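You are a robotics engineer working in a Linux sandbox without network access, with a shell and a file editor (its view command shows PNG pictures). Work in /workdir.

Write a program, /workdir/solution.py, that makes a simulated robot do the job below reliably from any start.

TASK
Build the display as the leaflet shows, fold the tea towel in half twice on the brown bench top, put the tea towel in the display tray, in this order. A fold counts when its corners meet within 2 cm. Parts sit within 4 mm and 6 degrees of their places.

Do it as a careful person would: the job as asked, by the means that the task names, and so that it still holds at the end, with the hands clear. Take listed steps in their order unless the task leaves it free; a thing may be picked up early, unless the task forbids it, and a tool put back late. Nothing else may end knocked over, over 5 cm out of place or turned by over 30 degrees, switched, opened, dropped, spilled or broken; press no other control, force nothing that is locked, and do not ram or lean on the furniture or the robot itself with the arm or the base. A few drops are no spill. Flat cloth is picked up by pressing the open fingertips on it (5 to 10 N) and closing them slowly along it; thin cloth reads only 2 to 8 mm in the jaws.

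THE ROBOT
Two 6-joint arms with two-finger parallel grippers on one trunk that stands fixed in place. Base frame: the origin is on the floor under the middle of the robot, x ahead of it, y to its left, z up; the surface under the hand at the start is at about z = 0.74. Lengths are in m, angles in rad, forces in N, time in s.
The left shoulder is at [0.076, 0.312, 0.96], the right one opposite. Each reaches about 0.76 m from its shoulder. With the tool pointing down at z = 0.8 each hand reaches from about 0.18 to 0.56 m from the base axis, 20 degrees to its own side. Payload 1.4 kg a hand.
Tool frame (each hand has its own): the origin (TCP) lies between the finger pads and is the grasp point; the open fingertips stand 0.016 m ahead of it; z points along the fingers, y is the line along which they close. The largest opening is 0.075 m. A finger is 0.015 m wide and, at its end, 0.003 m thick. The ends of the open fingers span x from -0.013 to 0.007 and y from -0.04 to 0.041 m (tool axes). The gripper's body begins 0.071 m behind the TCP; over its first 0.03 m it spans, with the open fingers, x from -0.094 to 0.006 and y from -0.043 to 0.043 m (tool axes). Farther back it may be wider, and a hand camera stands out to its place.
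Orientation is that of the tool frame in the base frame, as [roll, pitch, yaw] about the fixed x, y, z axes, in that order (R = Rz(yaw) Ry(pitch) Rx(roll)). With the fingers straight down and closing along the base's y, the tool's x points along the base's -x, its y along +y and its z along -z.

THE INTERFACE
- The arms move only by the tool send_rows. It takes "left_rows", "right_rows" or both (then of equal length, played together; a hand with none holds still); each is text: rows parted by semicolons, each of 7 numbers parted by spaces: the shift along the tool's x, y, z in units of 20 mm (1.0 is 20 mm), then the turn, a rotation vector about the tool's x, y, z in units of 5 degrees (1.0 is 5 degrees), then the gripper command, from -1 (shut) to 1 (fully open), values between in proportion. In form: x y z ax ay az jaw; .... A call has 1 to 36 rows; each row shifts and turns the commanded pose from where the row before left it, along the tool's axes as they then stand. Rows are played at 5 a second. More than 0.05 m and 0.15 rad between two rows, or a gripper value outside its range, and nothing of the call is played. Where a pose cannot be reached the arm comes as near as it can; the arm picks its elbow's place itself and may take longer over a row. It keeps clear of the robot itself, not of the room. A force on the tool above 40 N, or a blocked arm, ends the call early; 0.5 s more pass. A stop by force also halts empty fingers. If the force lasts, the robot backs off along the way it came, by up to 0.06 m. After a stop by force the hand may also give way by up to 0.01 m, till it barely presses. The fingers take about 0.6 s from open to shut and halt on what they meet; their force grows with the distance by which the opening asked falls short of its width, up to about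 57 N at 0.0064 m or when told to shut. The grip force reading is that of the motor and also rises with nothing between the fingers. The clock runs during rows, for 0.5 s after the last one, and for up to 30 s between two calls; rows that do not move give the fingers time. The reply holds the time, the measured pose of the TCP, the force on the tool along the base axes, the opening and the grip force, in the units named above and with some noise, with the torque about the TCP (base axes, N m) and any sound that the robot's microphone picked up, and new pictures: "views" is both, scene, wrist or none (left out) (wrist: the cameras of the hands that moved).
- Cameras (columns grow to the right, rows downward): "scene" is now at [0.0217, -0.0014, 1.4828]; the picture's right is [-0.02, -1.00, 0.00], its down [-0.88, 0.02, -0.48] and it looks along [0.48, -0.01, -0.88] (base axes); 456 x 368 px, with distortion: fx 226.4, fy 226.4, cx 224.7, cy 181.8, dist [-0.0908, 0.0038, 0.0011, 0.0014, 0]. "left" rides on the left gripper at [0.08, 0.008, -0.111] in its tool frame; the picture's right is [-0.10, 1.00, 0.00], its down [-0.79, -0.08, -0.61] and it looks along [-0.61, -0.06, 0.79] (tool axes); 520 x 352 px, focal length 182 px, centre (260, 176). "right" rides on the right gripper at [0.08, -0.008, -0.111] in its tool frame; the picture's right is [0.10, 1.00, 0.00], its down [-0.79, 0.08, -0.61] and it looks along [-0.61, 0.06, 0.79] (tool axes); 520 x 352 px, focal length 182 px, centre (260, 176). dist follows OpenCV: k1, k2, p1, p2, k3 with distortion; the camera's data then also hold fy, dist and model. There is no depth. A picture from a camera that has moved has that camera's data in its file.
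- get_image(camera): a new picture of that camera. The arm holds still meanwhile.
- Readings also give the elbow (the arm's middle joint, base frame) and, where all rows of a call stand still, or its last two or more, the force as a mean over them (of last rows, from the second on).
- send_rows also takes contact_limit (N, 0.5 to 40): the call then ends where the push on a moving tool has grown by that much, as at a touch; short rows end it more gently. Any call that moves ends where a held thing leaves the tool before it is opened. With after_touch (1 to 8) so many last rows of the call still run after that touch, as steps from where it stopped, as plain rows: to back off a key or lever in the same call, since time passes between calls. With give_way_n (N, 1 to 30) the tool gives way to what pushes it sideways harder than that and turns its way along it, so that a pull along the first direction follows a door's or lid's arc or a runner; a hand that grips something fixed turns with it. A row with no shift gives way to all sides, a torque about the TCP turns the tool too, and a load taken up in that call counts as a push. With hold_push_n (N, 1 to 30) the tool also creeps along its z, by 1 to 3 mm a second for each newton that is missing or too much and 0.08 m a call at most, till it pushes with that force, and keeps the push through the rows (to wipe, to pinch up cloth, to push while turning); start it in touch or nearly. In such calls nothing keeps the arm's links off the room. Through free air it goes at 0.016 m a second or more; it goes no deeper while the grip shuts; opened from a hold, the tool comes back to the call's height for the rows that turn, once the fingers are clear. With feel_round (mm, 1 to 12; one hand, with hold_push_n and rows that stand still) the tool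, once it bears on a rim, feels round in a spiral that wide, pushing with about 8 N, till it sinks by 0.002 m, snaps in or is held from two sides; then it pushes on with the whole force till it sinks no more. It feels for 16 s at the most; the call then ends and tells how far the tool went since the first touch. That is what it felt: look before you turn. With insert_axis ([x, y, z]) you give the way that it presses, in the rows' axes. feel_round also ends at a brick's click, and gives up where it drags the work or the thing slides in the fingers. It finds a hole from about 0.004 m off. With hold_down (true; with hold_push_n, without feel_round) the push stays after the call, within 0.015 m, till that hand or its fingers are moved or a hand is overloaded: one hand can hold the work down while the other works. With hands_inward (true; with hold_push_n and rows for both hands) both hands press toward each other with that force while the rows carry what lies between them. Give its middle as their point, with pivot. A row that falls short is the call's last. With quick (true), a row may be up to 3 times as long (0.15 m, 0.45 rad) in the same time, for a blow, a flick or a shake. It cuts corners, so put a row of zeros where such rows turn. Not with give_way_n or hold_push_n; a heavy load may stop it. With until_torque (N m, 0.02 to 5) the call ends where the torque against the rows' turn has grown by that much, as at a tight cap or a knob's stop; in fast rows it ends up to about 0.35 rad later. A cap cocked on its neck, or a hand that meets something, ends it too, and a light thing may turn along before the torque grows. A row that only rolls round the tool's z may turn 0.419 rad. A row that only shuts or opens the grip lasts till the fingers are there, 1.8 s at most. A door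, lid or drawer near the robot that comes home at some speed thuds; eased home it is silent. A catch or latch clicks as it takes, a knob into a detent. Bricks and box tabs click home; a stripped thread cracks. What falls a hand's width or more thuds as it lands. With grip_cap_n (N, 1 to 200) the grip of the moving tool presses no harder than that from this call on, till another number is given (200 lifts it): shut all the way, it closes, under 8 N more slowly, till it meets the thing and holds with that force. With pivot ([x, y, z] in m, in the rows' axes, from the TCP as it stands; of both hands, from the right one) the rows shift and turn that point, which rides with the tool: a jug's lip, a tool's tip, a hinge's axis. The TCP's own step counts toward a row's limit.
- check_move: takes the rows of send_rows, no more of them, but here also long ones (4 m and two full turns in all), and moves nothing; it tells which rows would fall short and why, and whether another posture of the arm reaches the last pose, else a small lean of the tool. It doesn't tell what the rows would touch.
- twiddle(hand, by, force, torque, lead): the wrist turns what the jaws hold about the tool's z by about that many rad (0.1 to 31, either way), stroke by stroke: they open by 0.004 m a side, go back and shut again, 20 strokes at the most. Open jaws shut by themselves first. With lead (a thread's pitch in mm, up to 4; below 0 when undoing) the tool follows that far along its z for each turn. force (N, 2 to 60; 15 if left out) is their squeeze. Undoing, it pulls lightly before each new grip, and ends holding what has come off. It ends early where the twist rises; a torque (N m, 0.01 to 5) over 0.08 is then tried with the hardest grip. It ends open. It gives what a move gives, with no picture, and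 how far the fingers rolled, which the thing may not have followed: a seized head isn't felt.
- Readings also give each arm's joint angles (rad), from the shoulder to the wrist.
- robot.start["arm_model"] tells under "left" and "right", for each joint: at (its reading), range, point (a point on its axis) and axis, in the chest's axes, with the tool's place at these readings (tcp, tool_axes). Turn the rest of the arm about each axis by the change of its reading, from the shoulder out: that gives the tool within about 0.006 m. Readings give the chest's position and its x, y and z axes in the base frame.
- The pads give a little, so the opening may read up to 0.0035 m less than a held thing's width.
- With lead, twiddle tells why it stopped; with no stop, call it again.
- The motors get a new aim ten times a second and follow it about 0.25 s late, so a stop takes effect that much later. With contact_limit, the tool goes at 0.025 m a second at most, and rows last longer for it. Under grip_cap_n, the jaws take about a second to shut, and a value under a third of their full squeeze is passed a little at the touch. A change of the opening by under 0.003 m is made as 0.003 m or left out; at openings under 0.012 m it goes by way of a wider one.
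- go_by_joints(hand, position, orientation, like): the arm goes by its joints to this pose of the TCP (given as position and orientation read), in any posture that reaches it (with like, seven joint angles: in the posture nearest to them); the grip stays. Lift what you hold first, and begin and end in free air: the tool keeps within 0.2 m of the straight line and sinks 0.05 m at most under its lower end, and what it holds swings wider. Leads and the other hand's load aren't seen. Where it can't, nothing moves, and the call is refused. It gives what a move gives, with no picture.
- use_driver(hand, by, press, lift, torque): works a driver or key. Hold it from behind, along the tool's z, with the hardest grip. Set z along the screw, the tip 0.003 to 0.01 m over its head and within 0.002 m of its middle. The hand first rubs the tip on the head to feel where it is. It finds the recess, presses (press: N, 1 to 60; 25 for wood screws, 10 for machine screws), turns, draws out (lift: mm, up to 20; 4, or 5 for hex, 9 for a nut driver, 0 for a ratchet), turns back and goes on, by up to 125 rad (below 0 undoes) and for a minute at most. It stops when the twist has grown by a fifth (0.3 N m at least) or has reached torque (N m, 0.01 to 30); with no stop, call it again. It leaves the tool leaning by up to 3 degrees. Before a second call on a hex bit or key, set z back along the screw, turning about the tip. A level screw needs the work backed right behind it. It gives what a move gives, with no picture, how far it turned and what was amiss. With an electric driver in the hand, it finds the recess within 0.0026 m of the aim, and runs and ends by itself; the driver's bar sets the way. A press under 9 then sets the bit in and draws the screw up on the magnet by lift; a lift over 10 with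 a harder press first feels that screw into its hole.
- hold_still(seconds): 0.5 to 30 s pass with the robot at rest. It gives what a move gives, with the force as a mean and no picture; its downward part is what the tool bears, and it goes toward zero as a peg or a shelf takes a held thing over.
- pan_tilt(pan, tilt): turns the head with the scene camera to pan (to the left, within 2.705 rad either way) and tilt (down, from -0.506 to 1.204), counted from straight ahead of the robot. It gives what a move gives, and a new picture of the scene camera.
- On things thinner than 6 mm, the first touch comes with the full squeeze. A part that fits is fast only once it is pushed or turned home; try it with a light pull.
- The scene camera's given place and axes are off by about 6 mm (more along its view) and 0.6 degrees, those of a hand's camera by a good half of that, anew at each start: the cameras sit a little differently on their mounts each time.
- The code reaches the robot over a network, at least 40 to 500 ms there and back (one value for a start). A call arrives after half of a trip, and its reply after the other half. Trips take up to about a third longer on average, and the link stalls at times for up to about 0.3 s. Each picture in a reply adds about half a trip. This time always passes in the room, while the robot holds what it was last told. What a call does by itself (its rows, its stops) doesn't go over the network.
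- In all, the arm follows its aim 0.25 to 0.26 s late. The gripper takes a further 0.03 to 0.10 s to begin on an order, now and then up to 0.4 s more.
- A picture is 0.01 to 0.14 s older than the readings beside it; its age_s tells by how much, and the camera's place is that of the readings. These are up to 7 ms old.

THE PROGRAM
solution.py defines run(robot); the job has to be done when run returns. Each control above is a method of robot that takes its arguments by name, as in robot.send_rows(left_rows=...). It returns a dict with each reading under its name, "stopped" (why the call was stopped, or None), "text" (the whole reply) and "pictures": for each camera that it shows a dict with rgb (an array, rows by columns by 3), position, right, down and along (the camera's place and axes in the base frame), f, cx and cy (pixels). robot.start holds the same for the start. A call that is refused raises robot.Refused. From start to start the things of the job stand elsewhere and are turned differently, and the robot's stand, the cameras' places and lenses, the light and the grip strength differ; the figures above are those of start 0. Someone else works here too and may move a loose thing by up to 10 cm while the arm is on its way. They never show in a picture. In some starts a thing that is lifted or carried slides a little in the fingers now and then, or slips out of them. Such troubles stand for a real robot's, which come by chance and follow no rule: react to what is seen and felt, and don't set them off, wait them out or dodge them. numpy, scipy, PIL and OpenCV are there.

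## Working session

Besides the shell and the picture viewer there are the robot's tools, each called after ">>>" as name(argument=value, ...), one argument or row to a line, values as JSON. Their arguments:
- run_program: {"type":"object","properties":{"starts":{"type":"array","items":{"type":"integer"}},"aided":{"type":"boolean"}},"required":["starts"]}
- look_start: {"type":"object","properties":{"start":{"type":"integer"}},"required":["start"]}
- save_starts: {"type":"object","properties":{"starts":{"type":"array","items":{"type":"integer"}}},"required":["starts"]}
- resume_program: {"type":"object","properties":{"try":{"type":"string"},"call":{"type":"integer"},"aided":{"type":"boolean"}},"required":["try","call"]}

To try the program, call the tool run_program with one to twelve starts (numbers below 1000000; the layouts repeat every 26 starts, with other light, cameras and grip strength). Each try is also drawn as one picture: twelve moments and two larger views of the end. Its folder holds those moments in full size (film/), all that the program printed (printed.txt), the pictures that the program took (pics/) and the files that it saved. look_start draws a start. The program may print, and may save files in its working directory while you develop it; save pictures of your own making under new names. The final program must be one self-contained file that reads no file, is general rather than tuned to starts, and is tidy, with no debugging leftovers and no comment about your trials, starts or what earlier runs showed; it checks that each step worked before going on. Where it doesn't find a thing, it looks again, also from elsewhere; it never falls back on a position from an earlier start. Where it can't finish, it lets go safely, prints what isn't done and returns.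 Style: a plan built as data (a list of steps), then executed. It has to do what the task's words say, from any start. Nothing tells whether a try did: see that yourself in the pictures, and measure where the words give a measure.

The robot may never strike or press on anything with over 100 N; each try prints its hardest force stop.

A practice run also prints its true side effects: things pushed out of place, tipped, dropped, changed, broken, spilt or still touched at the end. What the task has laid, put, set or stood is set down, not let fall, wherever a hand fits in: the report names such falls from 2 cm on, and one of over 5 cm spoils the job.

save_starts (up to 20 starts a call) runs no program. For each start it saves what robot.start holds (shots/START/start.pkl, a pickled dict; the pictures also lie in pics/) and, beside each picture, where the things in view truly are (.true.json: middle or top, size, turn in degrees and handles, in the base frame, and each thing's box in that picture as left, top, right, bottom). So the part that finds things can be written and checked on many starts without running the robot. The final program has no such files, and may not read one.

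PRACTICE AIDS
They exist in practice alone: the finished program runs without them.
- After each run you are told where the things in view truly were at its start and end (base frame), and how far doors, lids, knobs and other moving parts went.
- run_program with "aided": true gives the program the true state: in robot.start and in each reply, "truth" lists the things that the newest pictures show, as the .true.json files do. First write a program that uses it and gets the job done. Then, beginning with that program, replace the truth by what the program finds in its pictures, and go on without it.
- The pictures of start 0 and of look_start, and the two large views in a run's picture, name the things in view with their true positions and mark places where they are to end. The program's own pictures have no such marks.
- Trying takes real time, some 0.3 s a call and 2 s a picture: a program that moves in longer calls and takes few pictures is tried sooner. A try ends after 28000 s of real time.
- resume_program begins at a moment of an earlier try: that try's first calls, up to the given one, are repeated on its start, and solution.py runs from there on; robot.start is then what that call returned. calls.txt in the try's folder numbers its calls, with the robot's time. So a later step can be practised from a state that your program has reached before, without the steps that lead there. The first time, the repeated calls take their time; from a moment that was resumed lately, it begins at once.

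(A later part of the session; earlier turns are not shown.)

```bash
cd /workdir && ls && wc -l src/* && tail -30 solution.py
```

```text
cal1.pkl
cal2.pkl
dry.py
dt.sh
dt2.sh
e1.py
ed.py
exp
fit1.pkl
fit2.pkl
fit3_0.pkl
fit3_9.pkl
kin0.py
leaflets.pkl
lib.py
mk.py
mkb.py
mont.py
old
ov.py
pics
plot.py
runs
shots
show.py
sl.py
solution.py
src
start0
t1.py
t10.py
t100.py
t101.py
t102.py
t103.py
t104.py
t105.py
t106.py
t107.py
t108.py
t109.py
t11.py
t110.py
t111.py
t112.py
t113.py
t114.py
t115.py
t116.py
t117.py
t118.py
t119.py
t12.py
t13.py
t14.py
t15.py
t16.py
t17.py
t18.py
t19.py
t19b.py
t2.py
t20.py
t21.py
t22.py
t23.py
t24.py
t25.py
t26.py
t27.py
t28.py
t29.py
t3.py
t30.py
t31.py
t32.py
t33.py
t34.py
t35.py
t36.py
t37.py
t38.py
t39.py
t4.py
t40.py
t41.py
t42.py
t43.py
t44.py
t45.py
t46.py
t47.py
t48.py
t49.py
t5.py
t50.py
t51.py
t52.py
t53.py
t54.py
t55.py
t56.py
t57.py
t58.py
t59.py
t6.py
t60.py
t61.py
t62.py
t63.py
t64.py
t65.py
t66.py
t67.py
t68.py
t69.py
t7.py
t70.py
t71.py
t72.py
t73.py
t74.py
t75.py
t76.py
t77.py
t78.py
t79.py
t8.py
t80.py
t81.py
t82.py
t83.py
t84.py
t9.py
t90.py
t91.py
t92.py
t93.py
t94.py
t95.py
t96.py
t97.py
t98.py
t99.py
v
zoom.py
   137 src/a_kin.py
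   109 src/c_solid.py
   110 src/d_view.py
   125 src/e_belief.py
    89 src/f_shapes.py
   113 src/g_match.py
   229 src/h_rig.py
   346 src/i_world.py
   146 src/j_moves.py
   144 src/k_survey.py
    59 src/l_grasps.py
   146 src/m_hands.py
   362 src/n_display.py
   443 src/o_towel.py
    86 src/z_main.py
  2644 total
    if isinstance(tag,str) and ',' in tag: return print(' T'+tag,end='')
    if isinstance(tag,str) and tag[0]=='i': return print(' '+tag,end='')
    if isinstance(tag,float): return print(' m%.0f'%(tag*1000),end='')
    if tag=='step' and PAR.get('drift') and job.folds<2: print(' d'+'/'.join('%.0f'%(1000*abs(apply(inv(job.lay_now.crease)@a.tool,TIPS)[1])) for a in job.arm.values()),end='')
    if tag=='shut': print(' w',*['%.1f'%(a.width*1000) for a in job.arm.values()],'L%.1f s%.0f'%(job.lay_now.lean,1000*getattr(job.lay_now,'sweep',0)),end='')
    if job.folds in PAR.get('watch',()) and tag in PAR.get('tags',('down','shut',2,4,6,'open')):
        for h in SIDE if job.folds<2 else ('right','scene')[:1+(tag in (0,1,2,'open'))]:
            job.world.picture(h);DEV['extra']=None;DEV['notes'].append((job.folds,tag,getattr(job.lay_now,'crease',None),job.lay_now.goal))
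Job.note=note
def display_errors():
    tr=DEV['spy'].truth or [];y=[t for t in tr if t['name']=='display tray' and 'centre' in t]
    if not y: return print('  display unseen')
    y=y[0];out=[]
    for t in tr:
        if t['name'] in ('sign post','dark green sign','cream label block','little woven hoop'):
            p=(np.array(t['centre'])-y['centre'])@rz(np.radians(y['yaw']))*1000
            out.append('%s %.0f,%.0f,%.0f %s/%s'%(t['name'].split()[-1][0] if 'label' not in t['name'] else 'l',*p,'' if 'post' in t['name'] else '%.0f'%((t['yaw']-y['yaw']+90)%180-90),t.get('tilt','')))
    print('  D',' | '.join(out))
def experiment(job):
    n=int(re.findall(r'start(\d+)',os.getcwd())[0]);V=CONFIG.get('par',[{}]);PAR.update(V[n//26%len(V)])
    try:
        for k,entry in enumerate(make_plan(job)):
            if k<DEV['step'] or k>PAR.get('last',CONFIG.get('last',99)) or k in PAR.get('skip',CONFIG.get('skip',())): continue
            DEV['step']=k;dev_save();print('%d:%d'%(k,DEV['spy'].n),end=' ') if k>3 else 0
            if not carry_out(job,entry): break
            tag={13:'F1',15:'F2',17:'S'}.get(k)
            if tag and DEV['spy'].truth and report(job,tag)>0.07: break
            if k in (9,10,19) and job.world.hoop.parent is job.world.sign: job.world.picture('scene');display_errors()
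        else: DEV['step']=99;dev_save()
    finally: job.rig.robot.pan_tilt(pan=2.6,tilt=-0.5)
```

>>> run_program(
  starts=[156,159,161,166,168,175,183,186,189,196,202,207],
  aided=true,
)

```text
start 156: the program ran to its end; ended at 609 s after 270 calls; force stops 0; side effects: none; picture: runs/060_start156/film.png
truly, at the start (base frame, m): display tray middle [0.516, -0.34, 0.754], turned -53.0 degrees; sign post middle [0.56, 0.523, 0.799], turned 166.0 degrees; sign post middle [0.549, 0.48, 0.799], turned 166.0 degrees; dark green sign middle [0.363, 0.565, 0.765], turned 139.0 degrees; cream label block middle [0.317, 0.4, 0.763], turned -12.0 degrees; little woven hoop middle [0.534, 0.417, 0.788], turned -104.0 degrees; tea towel middle [0.445, 0.11, 0.741], its own corners [[0.279, -0.123, 0.741], [0.596, -0.127, 0.745], [0.604, 0.335, 0.741], [0.287, 0.338, 0.741]], 100% lying open; brown bench top top [0.63, 0.1, 0.74], turned -90.0 degrees; display tray top [0.506, -0.348, 0.745], turned -53.0 degrees; post block middle [0.546, 0.465, 0.751], turned -104.0 degrees
truly, at the end (base frame, m): display tray middle [0.486, -0.334, 0.754], turned -176.0 degrees; tea towel middle [0.482, -0.304, 0.751], its own corners [[0.562, -0.201, 0.751], [0.542, -0.182, 0.746], [0.56, -0.206, 0.747], [0.562, -0.199, 0.749]], 26% lying open
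11:26 12:44 13:58  a -4 2 5 4 0 T60,40 a -0 4 5 3 -3 a -2 -3 w 2.1 3.8 L0.6 s125  118 F1 W10 4,-6 8,-5 t15 0.54
14:118 15:132  a 7 8 9 8 5 T60,40 a 8 8 9 8 5 a 1 3 i7 i-0.2/4.0 i-0.1/4.3 i9 m0 w 3.2 5.9 L0.8 s125  208 F2 W21 -13,10 -9,3 -1,15 3,7 t32 0.27 1230
16:208 17:228  a -2 w 68.3 7.7 L-0.1 s0  269 S W30 0,-2 -18,23 20,-19 2,6 t43 0.26
  in tray [26. 16.]
calls 270 sim 608s real 862s cpu 34s

start 159: the program ran to its end; ended at 583 s after 295 calls; force stops 0; side effects: none; picture: runs/060_start159/film.png
truly, at the start (base frame, m): display tray middle [0.502, -0.433, 0.754], turned 29.0 degrees; sign post middle [0.595, 0.437, 0.799], turned -177.0 degrees; sign post middle [0.598, 0.393, 0.799], turned -177.0 degrees; dark green sign middle [0.327, 0.401, 0.765], turned -114.0 degrees; cream label block middle [0.436, 0.314, 0.763], turned -56.0 degrees; little woven hoop middle [0.602, 0.328, 0.788], turned -87.0 degrees; tea towel middle [0.375, 0.009, 0.741], its own corners [[0.199, -0.216, 0.741], [0.515, -0.234, 0.745], [0.544, 0.226, 0.741], [0.227, 0.244, 0.741]], 100% lying open; brown bench top top [0.58, 0.0, 0.74], turned -90.0 degrees; display tray top [0.508, -0.443, 0.745], turned 29.0 degrees; post block middle [0.599, 0.378, 0.751], turned -87.0 degrees; display leaflet middle [0.688, 0.004, 0.873], turned -96.0 degrees
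truly, at the end (base frame, m): tea towel middle [0.405, -0.313, 0.752], its own corners [[0.519, -0.254, 0.753], [0.466, -0.195, 0.746], [0.499, -0.224, 0.746], [0.505, -0.22, 0.748]], 27% lying open; brown bench top top [0.58, 0.0, 0.74], turned -90.0 degrees
11:26 12:64 13:79  a -11 -3 2 3 1 T-60,-40 a -8 -0 4 5 2 a -3 -2 w 2.4 2.4 L0.3 s65  138 F1 W9 1,-4 5,-6 t17 0.53
14:138 15:152  a 4 6 7 7 5 T60,40 a 4 5 7 7 5 a 2 2 i10 i-0.1/3.7 i-1.0/1.0 i10 m-2 w 1.9 1.9 L0.6 s95  230 F2 W28 8,-15 -7,-17 16,12 1,10 t37 0.26 1230
16:230 17:252  a -4 w 67.5 3.5 L-0.1 s0  294 S W79 14,-34 -32,28 52,-59 6,4 t50 0.27
  in tray [15. 25.]
calls 295 sim 583s real 830s cpu 38s

start 161: the program ran to its end; ended at 645 s after 299 calls; force stops 0; side effects: none; picture: runs/060_start161/film.png
truly, at the start (base frame, m): display tray middle [0.487, -0.419, 0.754], turned 94.0 degrees; sign post middle [0.598, 0.338, 0.799], turned 147.0 degrees; sign post middle [0.574, 0.3, 0.799], turned 147.0 degrees; dark green sign middle [0.434, 0.357, 0.765], turned -108.0 degrees; cream label block middle [0.314, 0.221, 0.763], turned 167.0 degrees; little woven hoop middle [0.539, 0.246, 0.788], turned -123.0 degrees; tea towel middle [0.445, -0.04, 0.741], its own corners [[0.279, -0.273, 0.741], [0.596, -0.277, 0.745], [0.604, 0.185, 0.741], [0.287, 0.188, 0.741]], 100% lying open; brown bench top top [0.63, -0.05, 0.74], turned -90.0 degrees; display tray top [0.499, -0.418, 0.745], turned 94.0 degrees; post block middle [0.566, 0.287, 0.751], turned -123.0 degrees
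truly, at the end (base frame, m): display tray middle [0.494, -0.336, 0.754], turned 179.0 degrees; tea towel middle [0.486, -0.323, 0.751], its own corners [[0.583, -0.231, 0.747], [0.557, -0.213, 0.746], [0.581, -0.24, 0.746], [0.551, -0.212, 0.748]], 26% lying open; brown bench top top [0.63, -0.05, 0.74], turned -90.0 degrees
11:26 12:64 13:78  a 2 4 -12 -16 -24 T60,40 a -1 1 -6 -6 -9 a -1 -1 w 7.0 5.6 L0.6 s125  138 F1 W14 1,-11 9,-10 t16 0.52
14:138 15:152  a 5 6 8 7 4 T60,40 a 4 6 8 7 5 a -0 3 i7 i-0.6/4.0 i-0.5/5.1 i8 m4 i8 m-2 w 3.7 1.9 L0.8 s125  234 F2 W54 13,-1 -19,9 -10,22 -42,33 t27 0.29 1230
16:234 17:257  a -7 w 75.1 5.6 L-0.1 s0  298 S W41 31,-19 -23,26 25,-18 -29,27 t41 0.26
  in tray [24. 26.]
calls 299 sim 644s real 901s cpu 38s

start 166: the program ran to its end; ended at 560 s after 267 calls; force stops 0; side effects: none; picture: runs/060_start166/film.png
truly, at the start (base frame, m): display tray middle [0.45, -0.376, 0.754], turned -89.0 degrees; sign post middle [0.483, 0.508, 0.799], turned -142.0 degrees; sign post middle [0.511, 0.472, 0.799], turned -142.0 degrees; dark green sign middle [0.341, 0.399, 0.765], turned -24.0 degrees; cream label block middle [0.305, 0.569, 0.763], turned -94.0 degrees; little woven hoop middle [0.551, 0.421, 0.788], turned -52.0 degrees; tea towel middle [0.414, 0.072, 0.741], its own corners [[0.237, -0.152, 0.741], [0.553, -0.172, 0.745], [0.584, 0.288, 0.741], [0.268, 0.308, 0.741]], 100% lying open; brown bench top top [0.58, 0.05, 0.74], turned -90.0 degrees; display tray top [0.438, -0.376, 0.745], turned -89.0 degrees; post block middle [0.52, 0.46, 0.751], turned -52.0 degrees
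truly, at the end (base frame, m): display tray middle [0.474, -0.38, 0.754], turned -179.0 degrees; tea towel middle [0.46, -0.366, 0.751], its own corners [[0.546, -0.266, 0.748], [0.516, -0.252, 0.746], [0.53, -0.259, 0.747], [0.543, -0.254, 0.749]], 27% lying open; brown bench top top [0.58, 0.05, 0.74], turned -90.0 degrees
11:26 12:43 13:57  a -8 -1 3 3 1 T60,40 a -9 -2 2 3 2 a 1 -4 w 2.2 2.2 L0.3 s125  115 F1 W7 1,-5 0,-4 t18 0.53
14:115 15:129  a 1 4 8 9 7 T60,40 a 0 3 6 7 6 a 7 2 i14 i-1.3/2.9 i-0.3/2.5 i14 m-0 w 2.5 5.9 L0.8 s125  202 F2 W31 -6,-5 -5,-12 11,20 12,13 t37 0.27 1230
16:202 17:224  a -6 w 67.8 8.4 L-0.1 s0  266 S W33 3,-12 -14,7 30,-14 13,5 t40 0.27
  in tray [30. 26.]
calls 267 sim 560s real 862s cpu 37s

start 168: the program ran to its end; ended at 625 s after 308 calls; force stops 0; side effects: none; picture: runs/060_start168/film.png
truly, at the start (base frame, m): display tray middle [0.426, -0.482, 0.754], turned 85.0 degrees; sign post middle [0.509, 0.353, 0.799], turned 156.0 degrees; sign post middle [0.49, 0.312, 0.799], turned 156.0 degrees; dark green sign middle [0.321, 0.248, 0.765], turned -9.0 degrees; cream label block middle [0.272, 0.389, 0.763], turned 69.0 degrees; little woven hoop middle [0.464, 0.252, 0.788], turned -114.0 degrees; tea towel middle [0.395, -0.04, 0.741], its own corners [[0.229, -0.273, 0.741], [0.546, -0.277, 0.745], [0.554, 0.185, 0.741], [0.237, 0.188, 0.741]], 100% lying open; brown bench top top [0.58, -0.05, 0.74], turned -90.0 degrees; display tray top [0.438, -0.483, 0.745], turned 85.0 degrees; post block middle [0.484, 0.298, 0.751], turned -114.0 degrees
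truly, at the end (base frame, m): display tray middle [0.512, -0.316, 0.754], turned -175.0 degrees; tea towel middle [0.501, -0.297, 0.751], its own corners [[0.578, -0.196, 0.75], [0.554, -0.181, 0.746], [0.577, -0.186, 0.746], [0.581, -0.194, 0.748]], 25% lying open; brown bench top top [0.58, -0.05, 0.74], turned -90.0 degrees; display tray top [0.511, -0.305, 0.745], turned -175.0 degrees
11:24 12:62 13:76  a -5 -1 -4 -7 -12 T60,40 a -10 -4 -1 -1 -3 a -6 1 w 7.2 6.8 L0.3 s125  135 F1 W10 0,-8 4,-8 t17 0.54
14:135 15:149  a 4 5 6 6 4 T60,40 a 3 4 6 6 4 a -3 6 i9 i-0.1/3.6 i-0.4/3.9 i11 m4 i12 m-1 w 2.2 2.2 L0.8 s125  230 F2 W25 -16,5 -19,-6 -2,19 -5,7 t37 0.27 1230
16:230 Trouble when trying to fetch the tray: the tray is not where it was
17:266  a -8 w 74.9 10.1 L-0.1 s0  307 S W30 -3,-2 -22,5 23,-15 4,-8 t55 0.25
  in tray [33. 15.]
calls 308 sim 625s real 907s cpu 44s

start 175: the program ran to its end; ended at 511 s after 275 calls; force stops 0; side effects: none; picture: runs/060_start175/film.png
truly, at the start (base frame, m): display tray middle [0.517, -0.351, 0.754], turned 17.0 degrees; sign post middle [0.555, 0.574, 0.799], turned -170.0 degrees; sign post middle [0.563, 0.53, 0.799], turned -170.0 degrees; dark green sign middle [0.475, 0.463, 0.765], turned -85.0 degrees; cream label block middle [0.295, 0.384, 0.763], turned 15.0 degrees; little woven hoop middle [0.574, 0.466, 0.788], turned -80.0 degrees; tea towel middle [0.495, 0.118, 0.741], its own corners [[0.347, -0.127, 0.741], [0.663, -0.107, 0.745], [0.637, 0.354, 0.741], [0.321, 0.334, 0.741]], 100% lying open; brown bench top top [0.63, 0.1, 0.74], turned -90.0 degrees; display tray top [0.52, -0.362, 0.745], turned 17.0 degrees; post block middle [0.565, 0.515, 0.751], turned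 -80.0 degrees
truly, at the end (base frame, m): display tray middle [0.495, -0.341, 0.754], turned -180.0 degrees; tea towel middle [0.49, -0.322, 0.752], its own corners [[0.586, -0.23, 0.75], [0.562, -0.225, 0.746], [0.574, -0.222, 0.747], [0.584, -0.225, 0.749]], 26% lying open
11:26 12:47 13:61  a -4 1 3 2 -3 T60,40 a -5 0 3 2 -2 a -2 -2 w 2.2 2.2 L0.6 s125  120 F1 W8 1,-4 -2,-5 t18 0.53
14:120 15:134  a 3 4 6 6 4 T60,40 a 3 4 6 7 5 a 1 4 i12 i-1.4/3.2 i-1.1/2.8 i13 m0 w 6.1 2.1 L0.8 s125  208 F2 W26 -10,5 -6,-16 -1,25 3,4 t33 0.27 1203
16:208 17:232  a -9 w 75.0 3.5 L-0.1 s0  274 S W24 2,-5 -11,-3 23,-5 10,-3 t46 0.26
  in tray [19. 15.]
calls 275 sim 511s real 764s cpu 35s

start 183: the program ran to its end; ended at 549 s after 276 calls; force stops 0; side effects: none; picture: runs/060_start183/film.png
truly, at the start (base frame, m): display tray middle [0.551, -0.407, 0.754], turned 26.0 degrees; sign post middle [0.496, 0.45, 0.799], turned -173.0 degrees; sign post middle [0.502, 0.405, 0.799], turned -173.0 degrees; dark green sign middle [0.62, 0.601, 0.765], turned -9.0 degrees; cream label block middle [0.385, 0.36, 0.763], turned -76.0 degrees; little woven hoop middle [0.51, 0.341, 0.788], turned -83.0 degrees; tea towel middle [0.541, 0.031, 0.741], its own corners [[0.374, -0.201, 0.741], [0.691, -0.206, 0.745], [0.701, 0.255, 0.741], [0.384, 0.26, 0.741]], 100% lying open; brown bench top top [0.68, 0.05, 0.74], turned -90.0 degrees; display tray top [0.556, -0.418, 0.745], turned 26.0 degrees; post block middle [0.504, 0.39, 0.751], turned -83.0 degrees
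truly, at the end (base frame, m): display tray middle [0.522, -0.314, 0.754], turned -175.0 degrees; tea towel middle [0.521, -0.306, 0.753], its own corners [[0.605, -0.226, 0.751], [0.59, -0.188, 0.746], [0.584, -0.185, 0.748], [0.626, -0.235, 0.746]], 26% lying open
11:26 12:47 13:61  a -9 -1 5 6 5 T60,24 a -2 3 5 3 -2 a -2 2 w 2.2 6.2 L0.6 s125  121 F1 W42 25,24 -34,25 t32 0.51
14:121 15:135  a 19 16 13 10 4 T60,40 a 21 18 15 11 4 a 3 7 i8 i-1.1/3.5 i-1.0/5.6 i8 m-0 w 7.5 6.7 L0.8 s125  210 F2 W58 -29,0 25,-25 -8,-9 46,-34 t40 0.29 1230
16:210 17:233  a -8 w 67.4 4.2 L-0.1 s0  275 S W65 -21,8 6,-3 15,-38 42,-49 t53 0.26
  in tray [30. 30.]
calls 276 sim 549s real 836s cpu 34s

start 186: the program ran to its end; ended at 499 s after 237 calls; force stops 0; side effects: none; picture: runs/060_start186/film.png
truly, at the start (base frame, m): display tray middle [0.487, -0.455, 0.754], turned 38.0 degrees; sign post middle [0.514, 0.461, 0.799], turned 179.0 degrees; sign post middle [0.513, 0.416, 0.799], turned 179.0 degrees; dark green sign middle [0.467, 0.554, 0.765], turned -179.0 degrees; cream label block middle [0.303, 0.294, 0.763], turned -129.0 degrees; little woven hoop middle [0.512, 0.351, 0.788], turned -91.0 degrees; tea towel middle [0.474, -0.019, 0.741], its own corners [[0.286, -0.234, 0.741], [0.6, -0.27, 0.745], [0.655, 0.188, 0.741], [0.34, 0.224, 0.741]], 100% lying open; brown bench top top [0.63, 0.0, 0.74], turned -90.0 degrees; display tray top [0.494, -0.464, 0.745], turned 38.0 degrees; post block middle [0.513, 0.401, 0.751], turned -91.0 degrees
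truly, at the end (base frame, m): tea towel middle [0.486, -0.033, 0.753], its own corners [[0.565, 0.096, 0.741], [0.511, 0.081, 0.741], [0.555, -0.013, 0.741], [0.616, -0.016, 0.741]], 30% lying open; brown bench top top [0.63, 0.0, 0.74], turned -90.0 degrees
11:26 12:64 13:78  a -7 -1 4 4 1 T60,40 a -3 2 4 2 -2 a -1 -5 w 1.8 2.7 L0.6 s125  137 F1 W7 0,-4 3,-4 t28 0.51
14:137 15:150  a 8 6 5 2 -3 T60,40 a 7 5 5 3 -2 a 3 -1 i12 i-2.4/4.5 i-0.4/3.7 i12 m-3 i12 m0 w 1.6 2.6 L0.8 s125  236 F2 W142 -51,112 -44,94 53,15 60,-3 t48 0.3 0123
calls 237 sim 499s real 750s cpu 31s

start 189: the program ran to its end; ended at 545 s after 292 calls; force stops 0; side effects: none; picture: runs/060_start189/film.png
truly, at the start (base frame, m): display tray middle [0.54, -0.397, 0.754], turned 119.0 degrees; sign post middle [0.475, 0.465, 0.799], turned 168.0 degrees; sign post middle [0.466, 0.421, 0.799], turned 168.0 degrees; dark green sign middle [0.368, 0.418, 0.765], turned -106.0 degrees; cream label block middle [0.707, 0.38, 0.763], turned 108.0 degrees; little woven hoop middle [0.452, 0.357, 0.788], turned -102.0 degrees; tea towel middle [0.445, 0.06, 0.741], its own corners [[0.279, -0.173, 0.741], [0.596, -0.177, 0.745], [0.604, 0.285, 0.741], [0.287, 0.288, 0.741]], 100% lying open; brown bench top top [0.63, 0.05, 0.74], turned -90.0 degrees; display tray top [0.55, -0.391, 0.745], turned 119.0 degrees; post block middle [0.463, 0.406, 0.751], turned -102.0 degrees
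truly, at the end (base frame, m): tea towel middle [0.469, -0.36, 0.75], its own corners [[0.565, -0.28, 0.75], [0.533, -0.26, 0.746], [0.561, -0.278, 0.746], [0.57, -0.251, 0.746]], 29% lying open
11:26 12:60 13:74  a -5 -0 3 2 -3 T60,40 a -7 -1 2 3 -1 a 2 -2 w 4.6 2.6 L0.3 s125  133 F1 W8 2,-5 -2,-5 t23 0.54
14:133 15:147  a 4 3 4 3 -2 T60,40 a 3 3 4 4 1 a 6 5 i14 i-1.0/1.2 i-0.4/2.9 i15 m2 w 1.8 2.0 L0.8 s125  224 F2 W42 -4,-26 -15,-11 15,11 4,26 t40 0.29 1230
16:224 17:249  a -5 w 74.8 3.3 L-0.1 s0  291 S W38 -5,-29 -28,18 31,-20 8,27 t39 0.29
  in tray [8. 2.]
calls 292 sim 544s real 754s cpu 38s

start 196: the program ran to its end; ended at 559 s after 300 calls; force stops 0; side effects: none; picture: runs/060_start196/film.png
truly, at the start (base frame, m): display tray middle [0.549, -0.425, 0.754], turned 86.0 degrees; sign post middle [0.517, 0.368, 0.799], turned 180.0 degrees; sign post middle [0.517, 0.323, 0.799], turned 180.0 degrees; dark green sign middle [0.338, 0.4, 0.765], turned 83.0 degrees; cream label block middle [0.651, 0.366, 0.763], turned -142.0 degrees; little woven hoop middle [0.517, 0.258, 0.788], turned -90.0 degrees; tea towel middle [0.445, -0.04, 0.741], its own corners [[0.279, -0.273, 0.741], [0.596, -0.277, 0.745], [0.604, 0.185, 0.741], [0.287, 0.188, 0.741]], 100% lying open; brown bench top top [0.63, -0.05, 0.74], turned -90.0 degrees; post block middle [0.517, 0.308, 0.751], turned -90.0 degrees
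truly, at the end (base frame, m): display tray middle [0.516, -0.332, 0.754], turned -176.0 degrees; tea towel middle [0.512, -0.319, 0.751], its own corners [[0.593, -0.223, 0.751], [0.58, -0.213, 0.746], [0.585, -0.205, 0.748], [0.594, -0.212, 0.75]], 26% lying open; brown bench top top [0.63, -0.05, 0.74], turned -90.0 degrees
11:26 12:68 13:82  a -4 1 3 1 -4 T60,40 a -7 -1 3 3 -1 a -3 -1 w 2.1 2.3 L0.6 s125  141 F1 W7 1,-4 -2,-4 t19 0.54
14:141 15:155  a 3 2 3 2 -2 T60,40 a 3 2 3 1 -2 a 2 7 i14 i-0.2/4.1 i-0.8/2.2 i15 m0 w 6.3 5.7 L0.8 s125  232 F2 W17 -4,-1 -2,-16 0,16 2,1 t33 0.28 1230
16:232 17:256  a -9 w 75.0 8.6 L-0.1 s0  299 S W19 -1,-11 -5,-8 13,-10 9,-7 t44 0.26
  in tray [25. 23.]
calls 300 sim 559s real 843s cpu 38s

start 202: the program ran to its end; ended at 521 s after 274 calls; force stops 0; side effects: none; picture: runs/060_start202/film.png
truly, at the start (base frame, m): display tray middle [0.493, -0.347, 0.754], turned -9.0 degrees; sign post middle [0.448, 0.517, 0.799], turned -149.0 degrees; sign post middle [0.472, 0.479, 0.799], turned -149.0 degrees; dark green sign middle [0.431, 0.616, 0.765], turned 8.0 degrees; cream label block middle [0.296, 0.44, 0.763], turned -83.0 degrees; little woven hoop middle [0.506, 0.423, 0.788], turned -59.0 degrees; tea towel middle [0.464, 0.094, 0.741], its own corners [[0.298, -0.139, 0.741], [0.615, -0.143, 0.745], [0.623, 0.319, 0.741], [0.306, 0.322, 0.741]], 100% lying open; brown bench top top [0.63, 0.1, 0.74], turned -90.0 degrees; display tray top [0.491, -0.359, 0.745], turned -9.0 degrees; post block middle [0.48, 0.466, 0.751], turned -59.0 degrees
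truly, at the end (base frame, m): display tray middle [0.453, -0.363, 0.754], turned 179.0 degrees; tea towel middle [0.452, -0.351, 0.752], its own corners [[0.538, -0.262, 0.751], [0.516, -0.24, 0.746], [0.533, -0.245, 0.746], [0.526, -0.246, 0.75]], 25% lying open
11:26 12:45 13:59  a -5 0 3 2 -3 T60,40 a -7 -1 4 4 2 a 2 -3 w 2.4 2.4 L0.3 s125  118 F1 W7 2,-5 1,-6 t18 0.54
14:118 15:132  a 3 3 4 3 -2 T60,40 a 4 4 5 3 -0 a 6 3 i13 i-1.2/3.4 i-0.5/4.2 i14 m1 w 3.4 5.4 L0.8 s125  206 F2 W13 0,1 -10,-8 -2,9 -12,0 t43 0.25 1230
16:206 17:231  a -10 w 68.0 7.6 L-0.1 s0  273 S W31 12,-16 -17,5 22,-22 -7,-1 t54 0.25
  in tray [34. 28.]
calls 274 sim 520s real 823s cpu 36s

start 207: the program ran to its end; ended at 544 s after 283 calls; force stops 0; side effects: none; picture: runs/060_start207/film.png
truly, at the start (base frame, m): display tray middle [0.484, -0.41, 0.754], turned -53.0 degrees; sign post middle [0.585, 0.515, 0.799], turned -173.0 degrees; sign post middle [0.591, 0.471, 0.799], turned -173.0 degrees; dark green sign middle [0.343, 0.491, 0.765], turned -102.0 degrees; cream label block middle [0.478, 0.444, 0.763], turned 141.0 degrees; little woven hoop middle [0.598, 0.406, 0.788], turned -83.0 degrees; tea towel middle [0.497, 0.075, 0.741], its own corners [[0.341, -0.165, 0.741], [0.658, -0.155, 0.745], [0.647, 0.306, 0.741], [0.33, 0.297, 0.741]], 100% lying open; brown bench top top [0.68, 0.05, 0.74], turned -90.0 degrees; display tray top [0.475, -0.417, 0.745], turned -53.0 degrees; post block middle [0.592, 0.456, 0.751], turned -83.0 degrees
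truly, at the end (base frame, m): display tray middle [0.456, -0.351, 0.754], turned 174.0 degrees; tea towel middle [0.46, -0.324, 0.75], its own corners [[0.551, -0.252, 0.753], [0.555, -0.246, 0.746], [0.559, -0.236, 0.747], [0.554, -0.22, 0.749]], 27% lying open
11:37 12:57 13:71  a -1 4 5 3 -2 T-60,-40 a -11 -3 2 2 -0 a -5 -3 w 2.3 2.3 L0.6 s125  130 F1 W9 0,-6 1,-6 t18 0.53
14:130 15:144  a 6 5 6 5 1 T60,40 a 6 5 6 4 1 a -1 4 i11 i-0.4/2.4 i0.4/3.2 i11 m1 w 1.7 2.0 L0.8 s125  215 F2 W42 9,-37 3,-24 -1,3 -7,16 t41 0.28 1230
16:215 17:239  a -6 w 74.9 4.0 L-0.1 s0  282 S W32 -3,-32 -4,-10 -4,-6 -5,15 t34 0.27
  in tray [27.  1.]
calls 283 sim 544s real 836s cpu 41s
```

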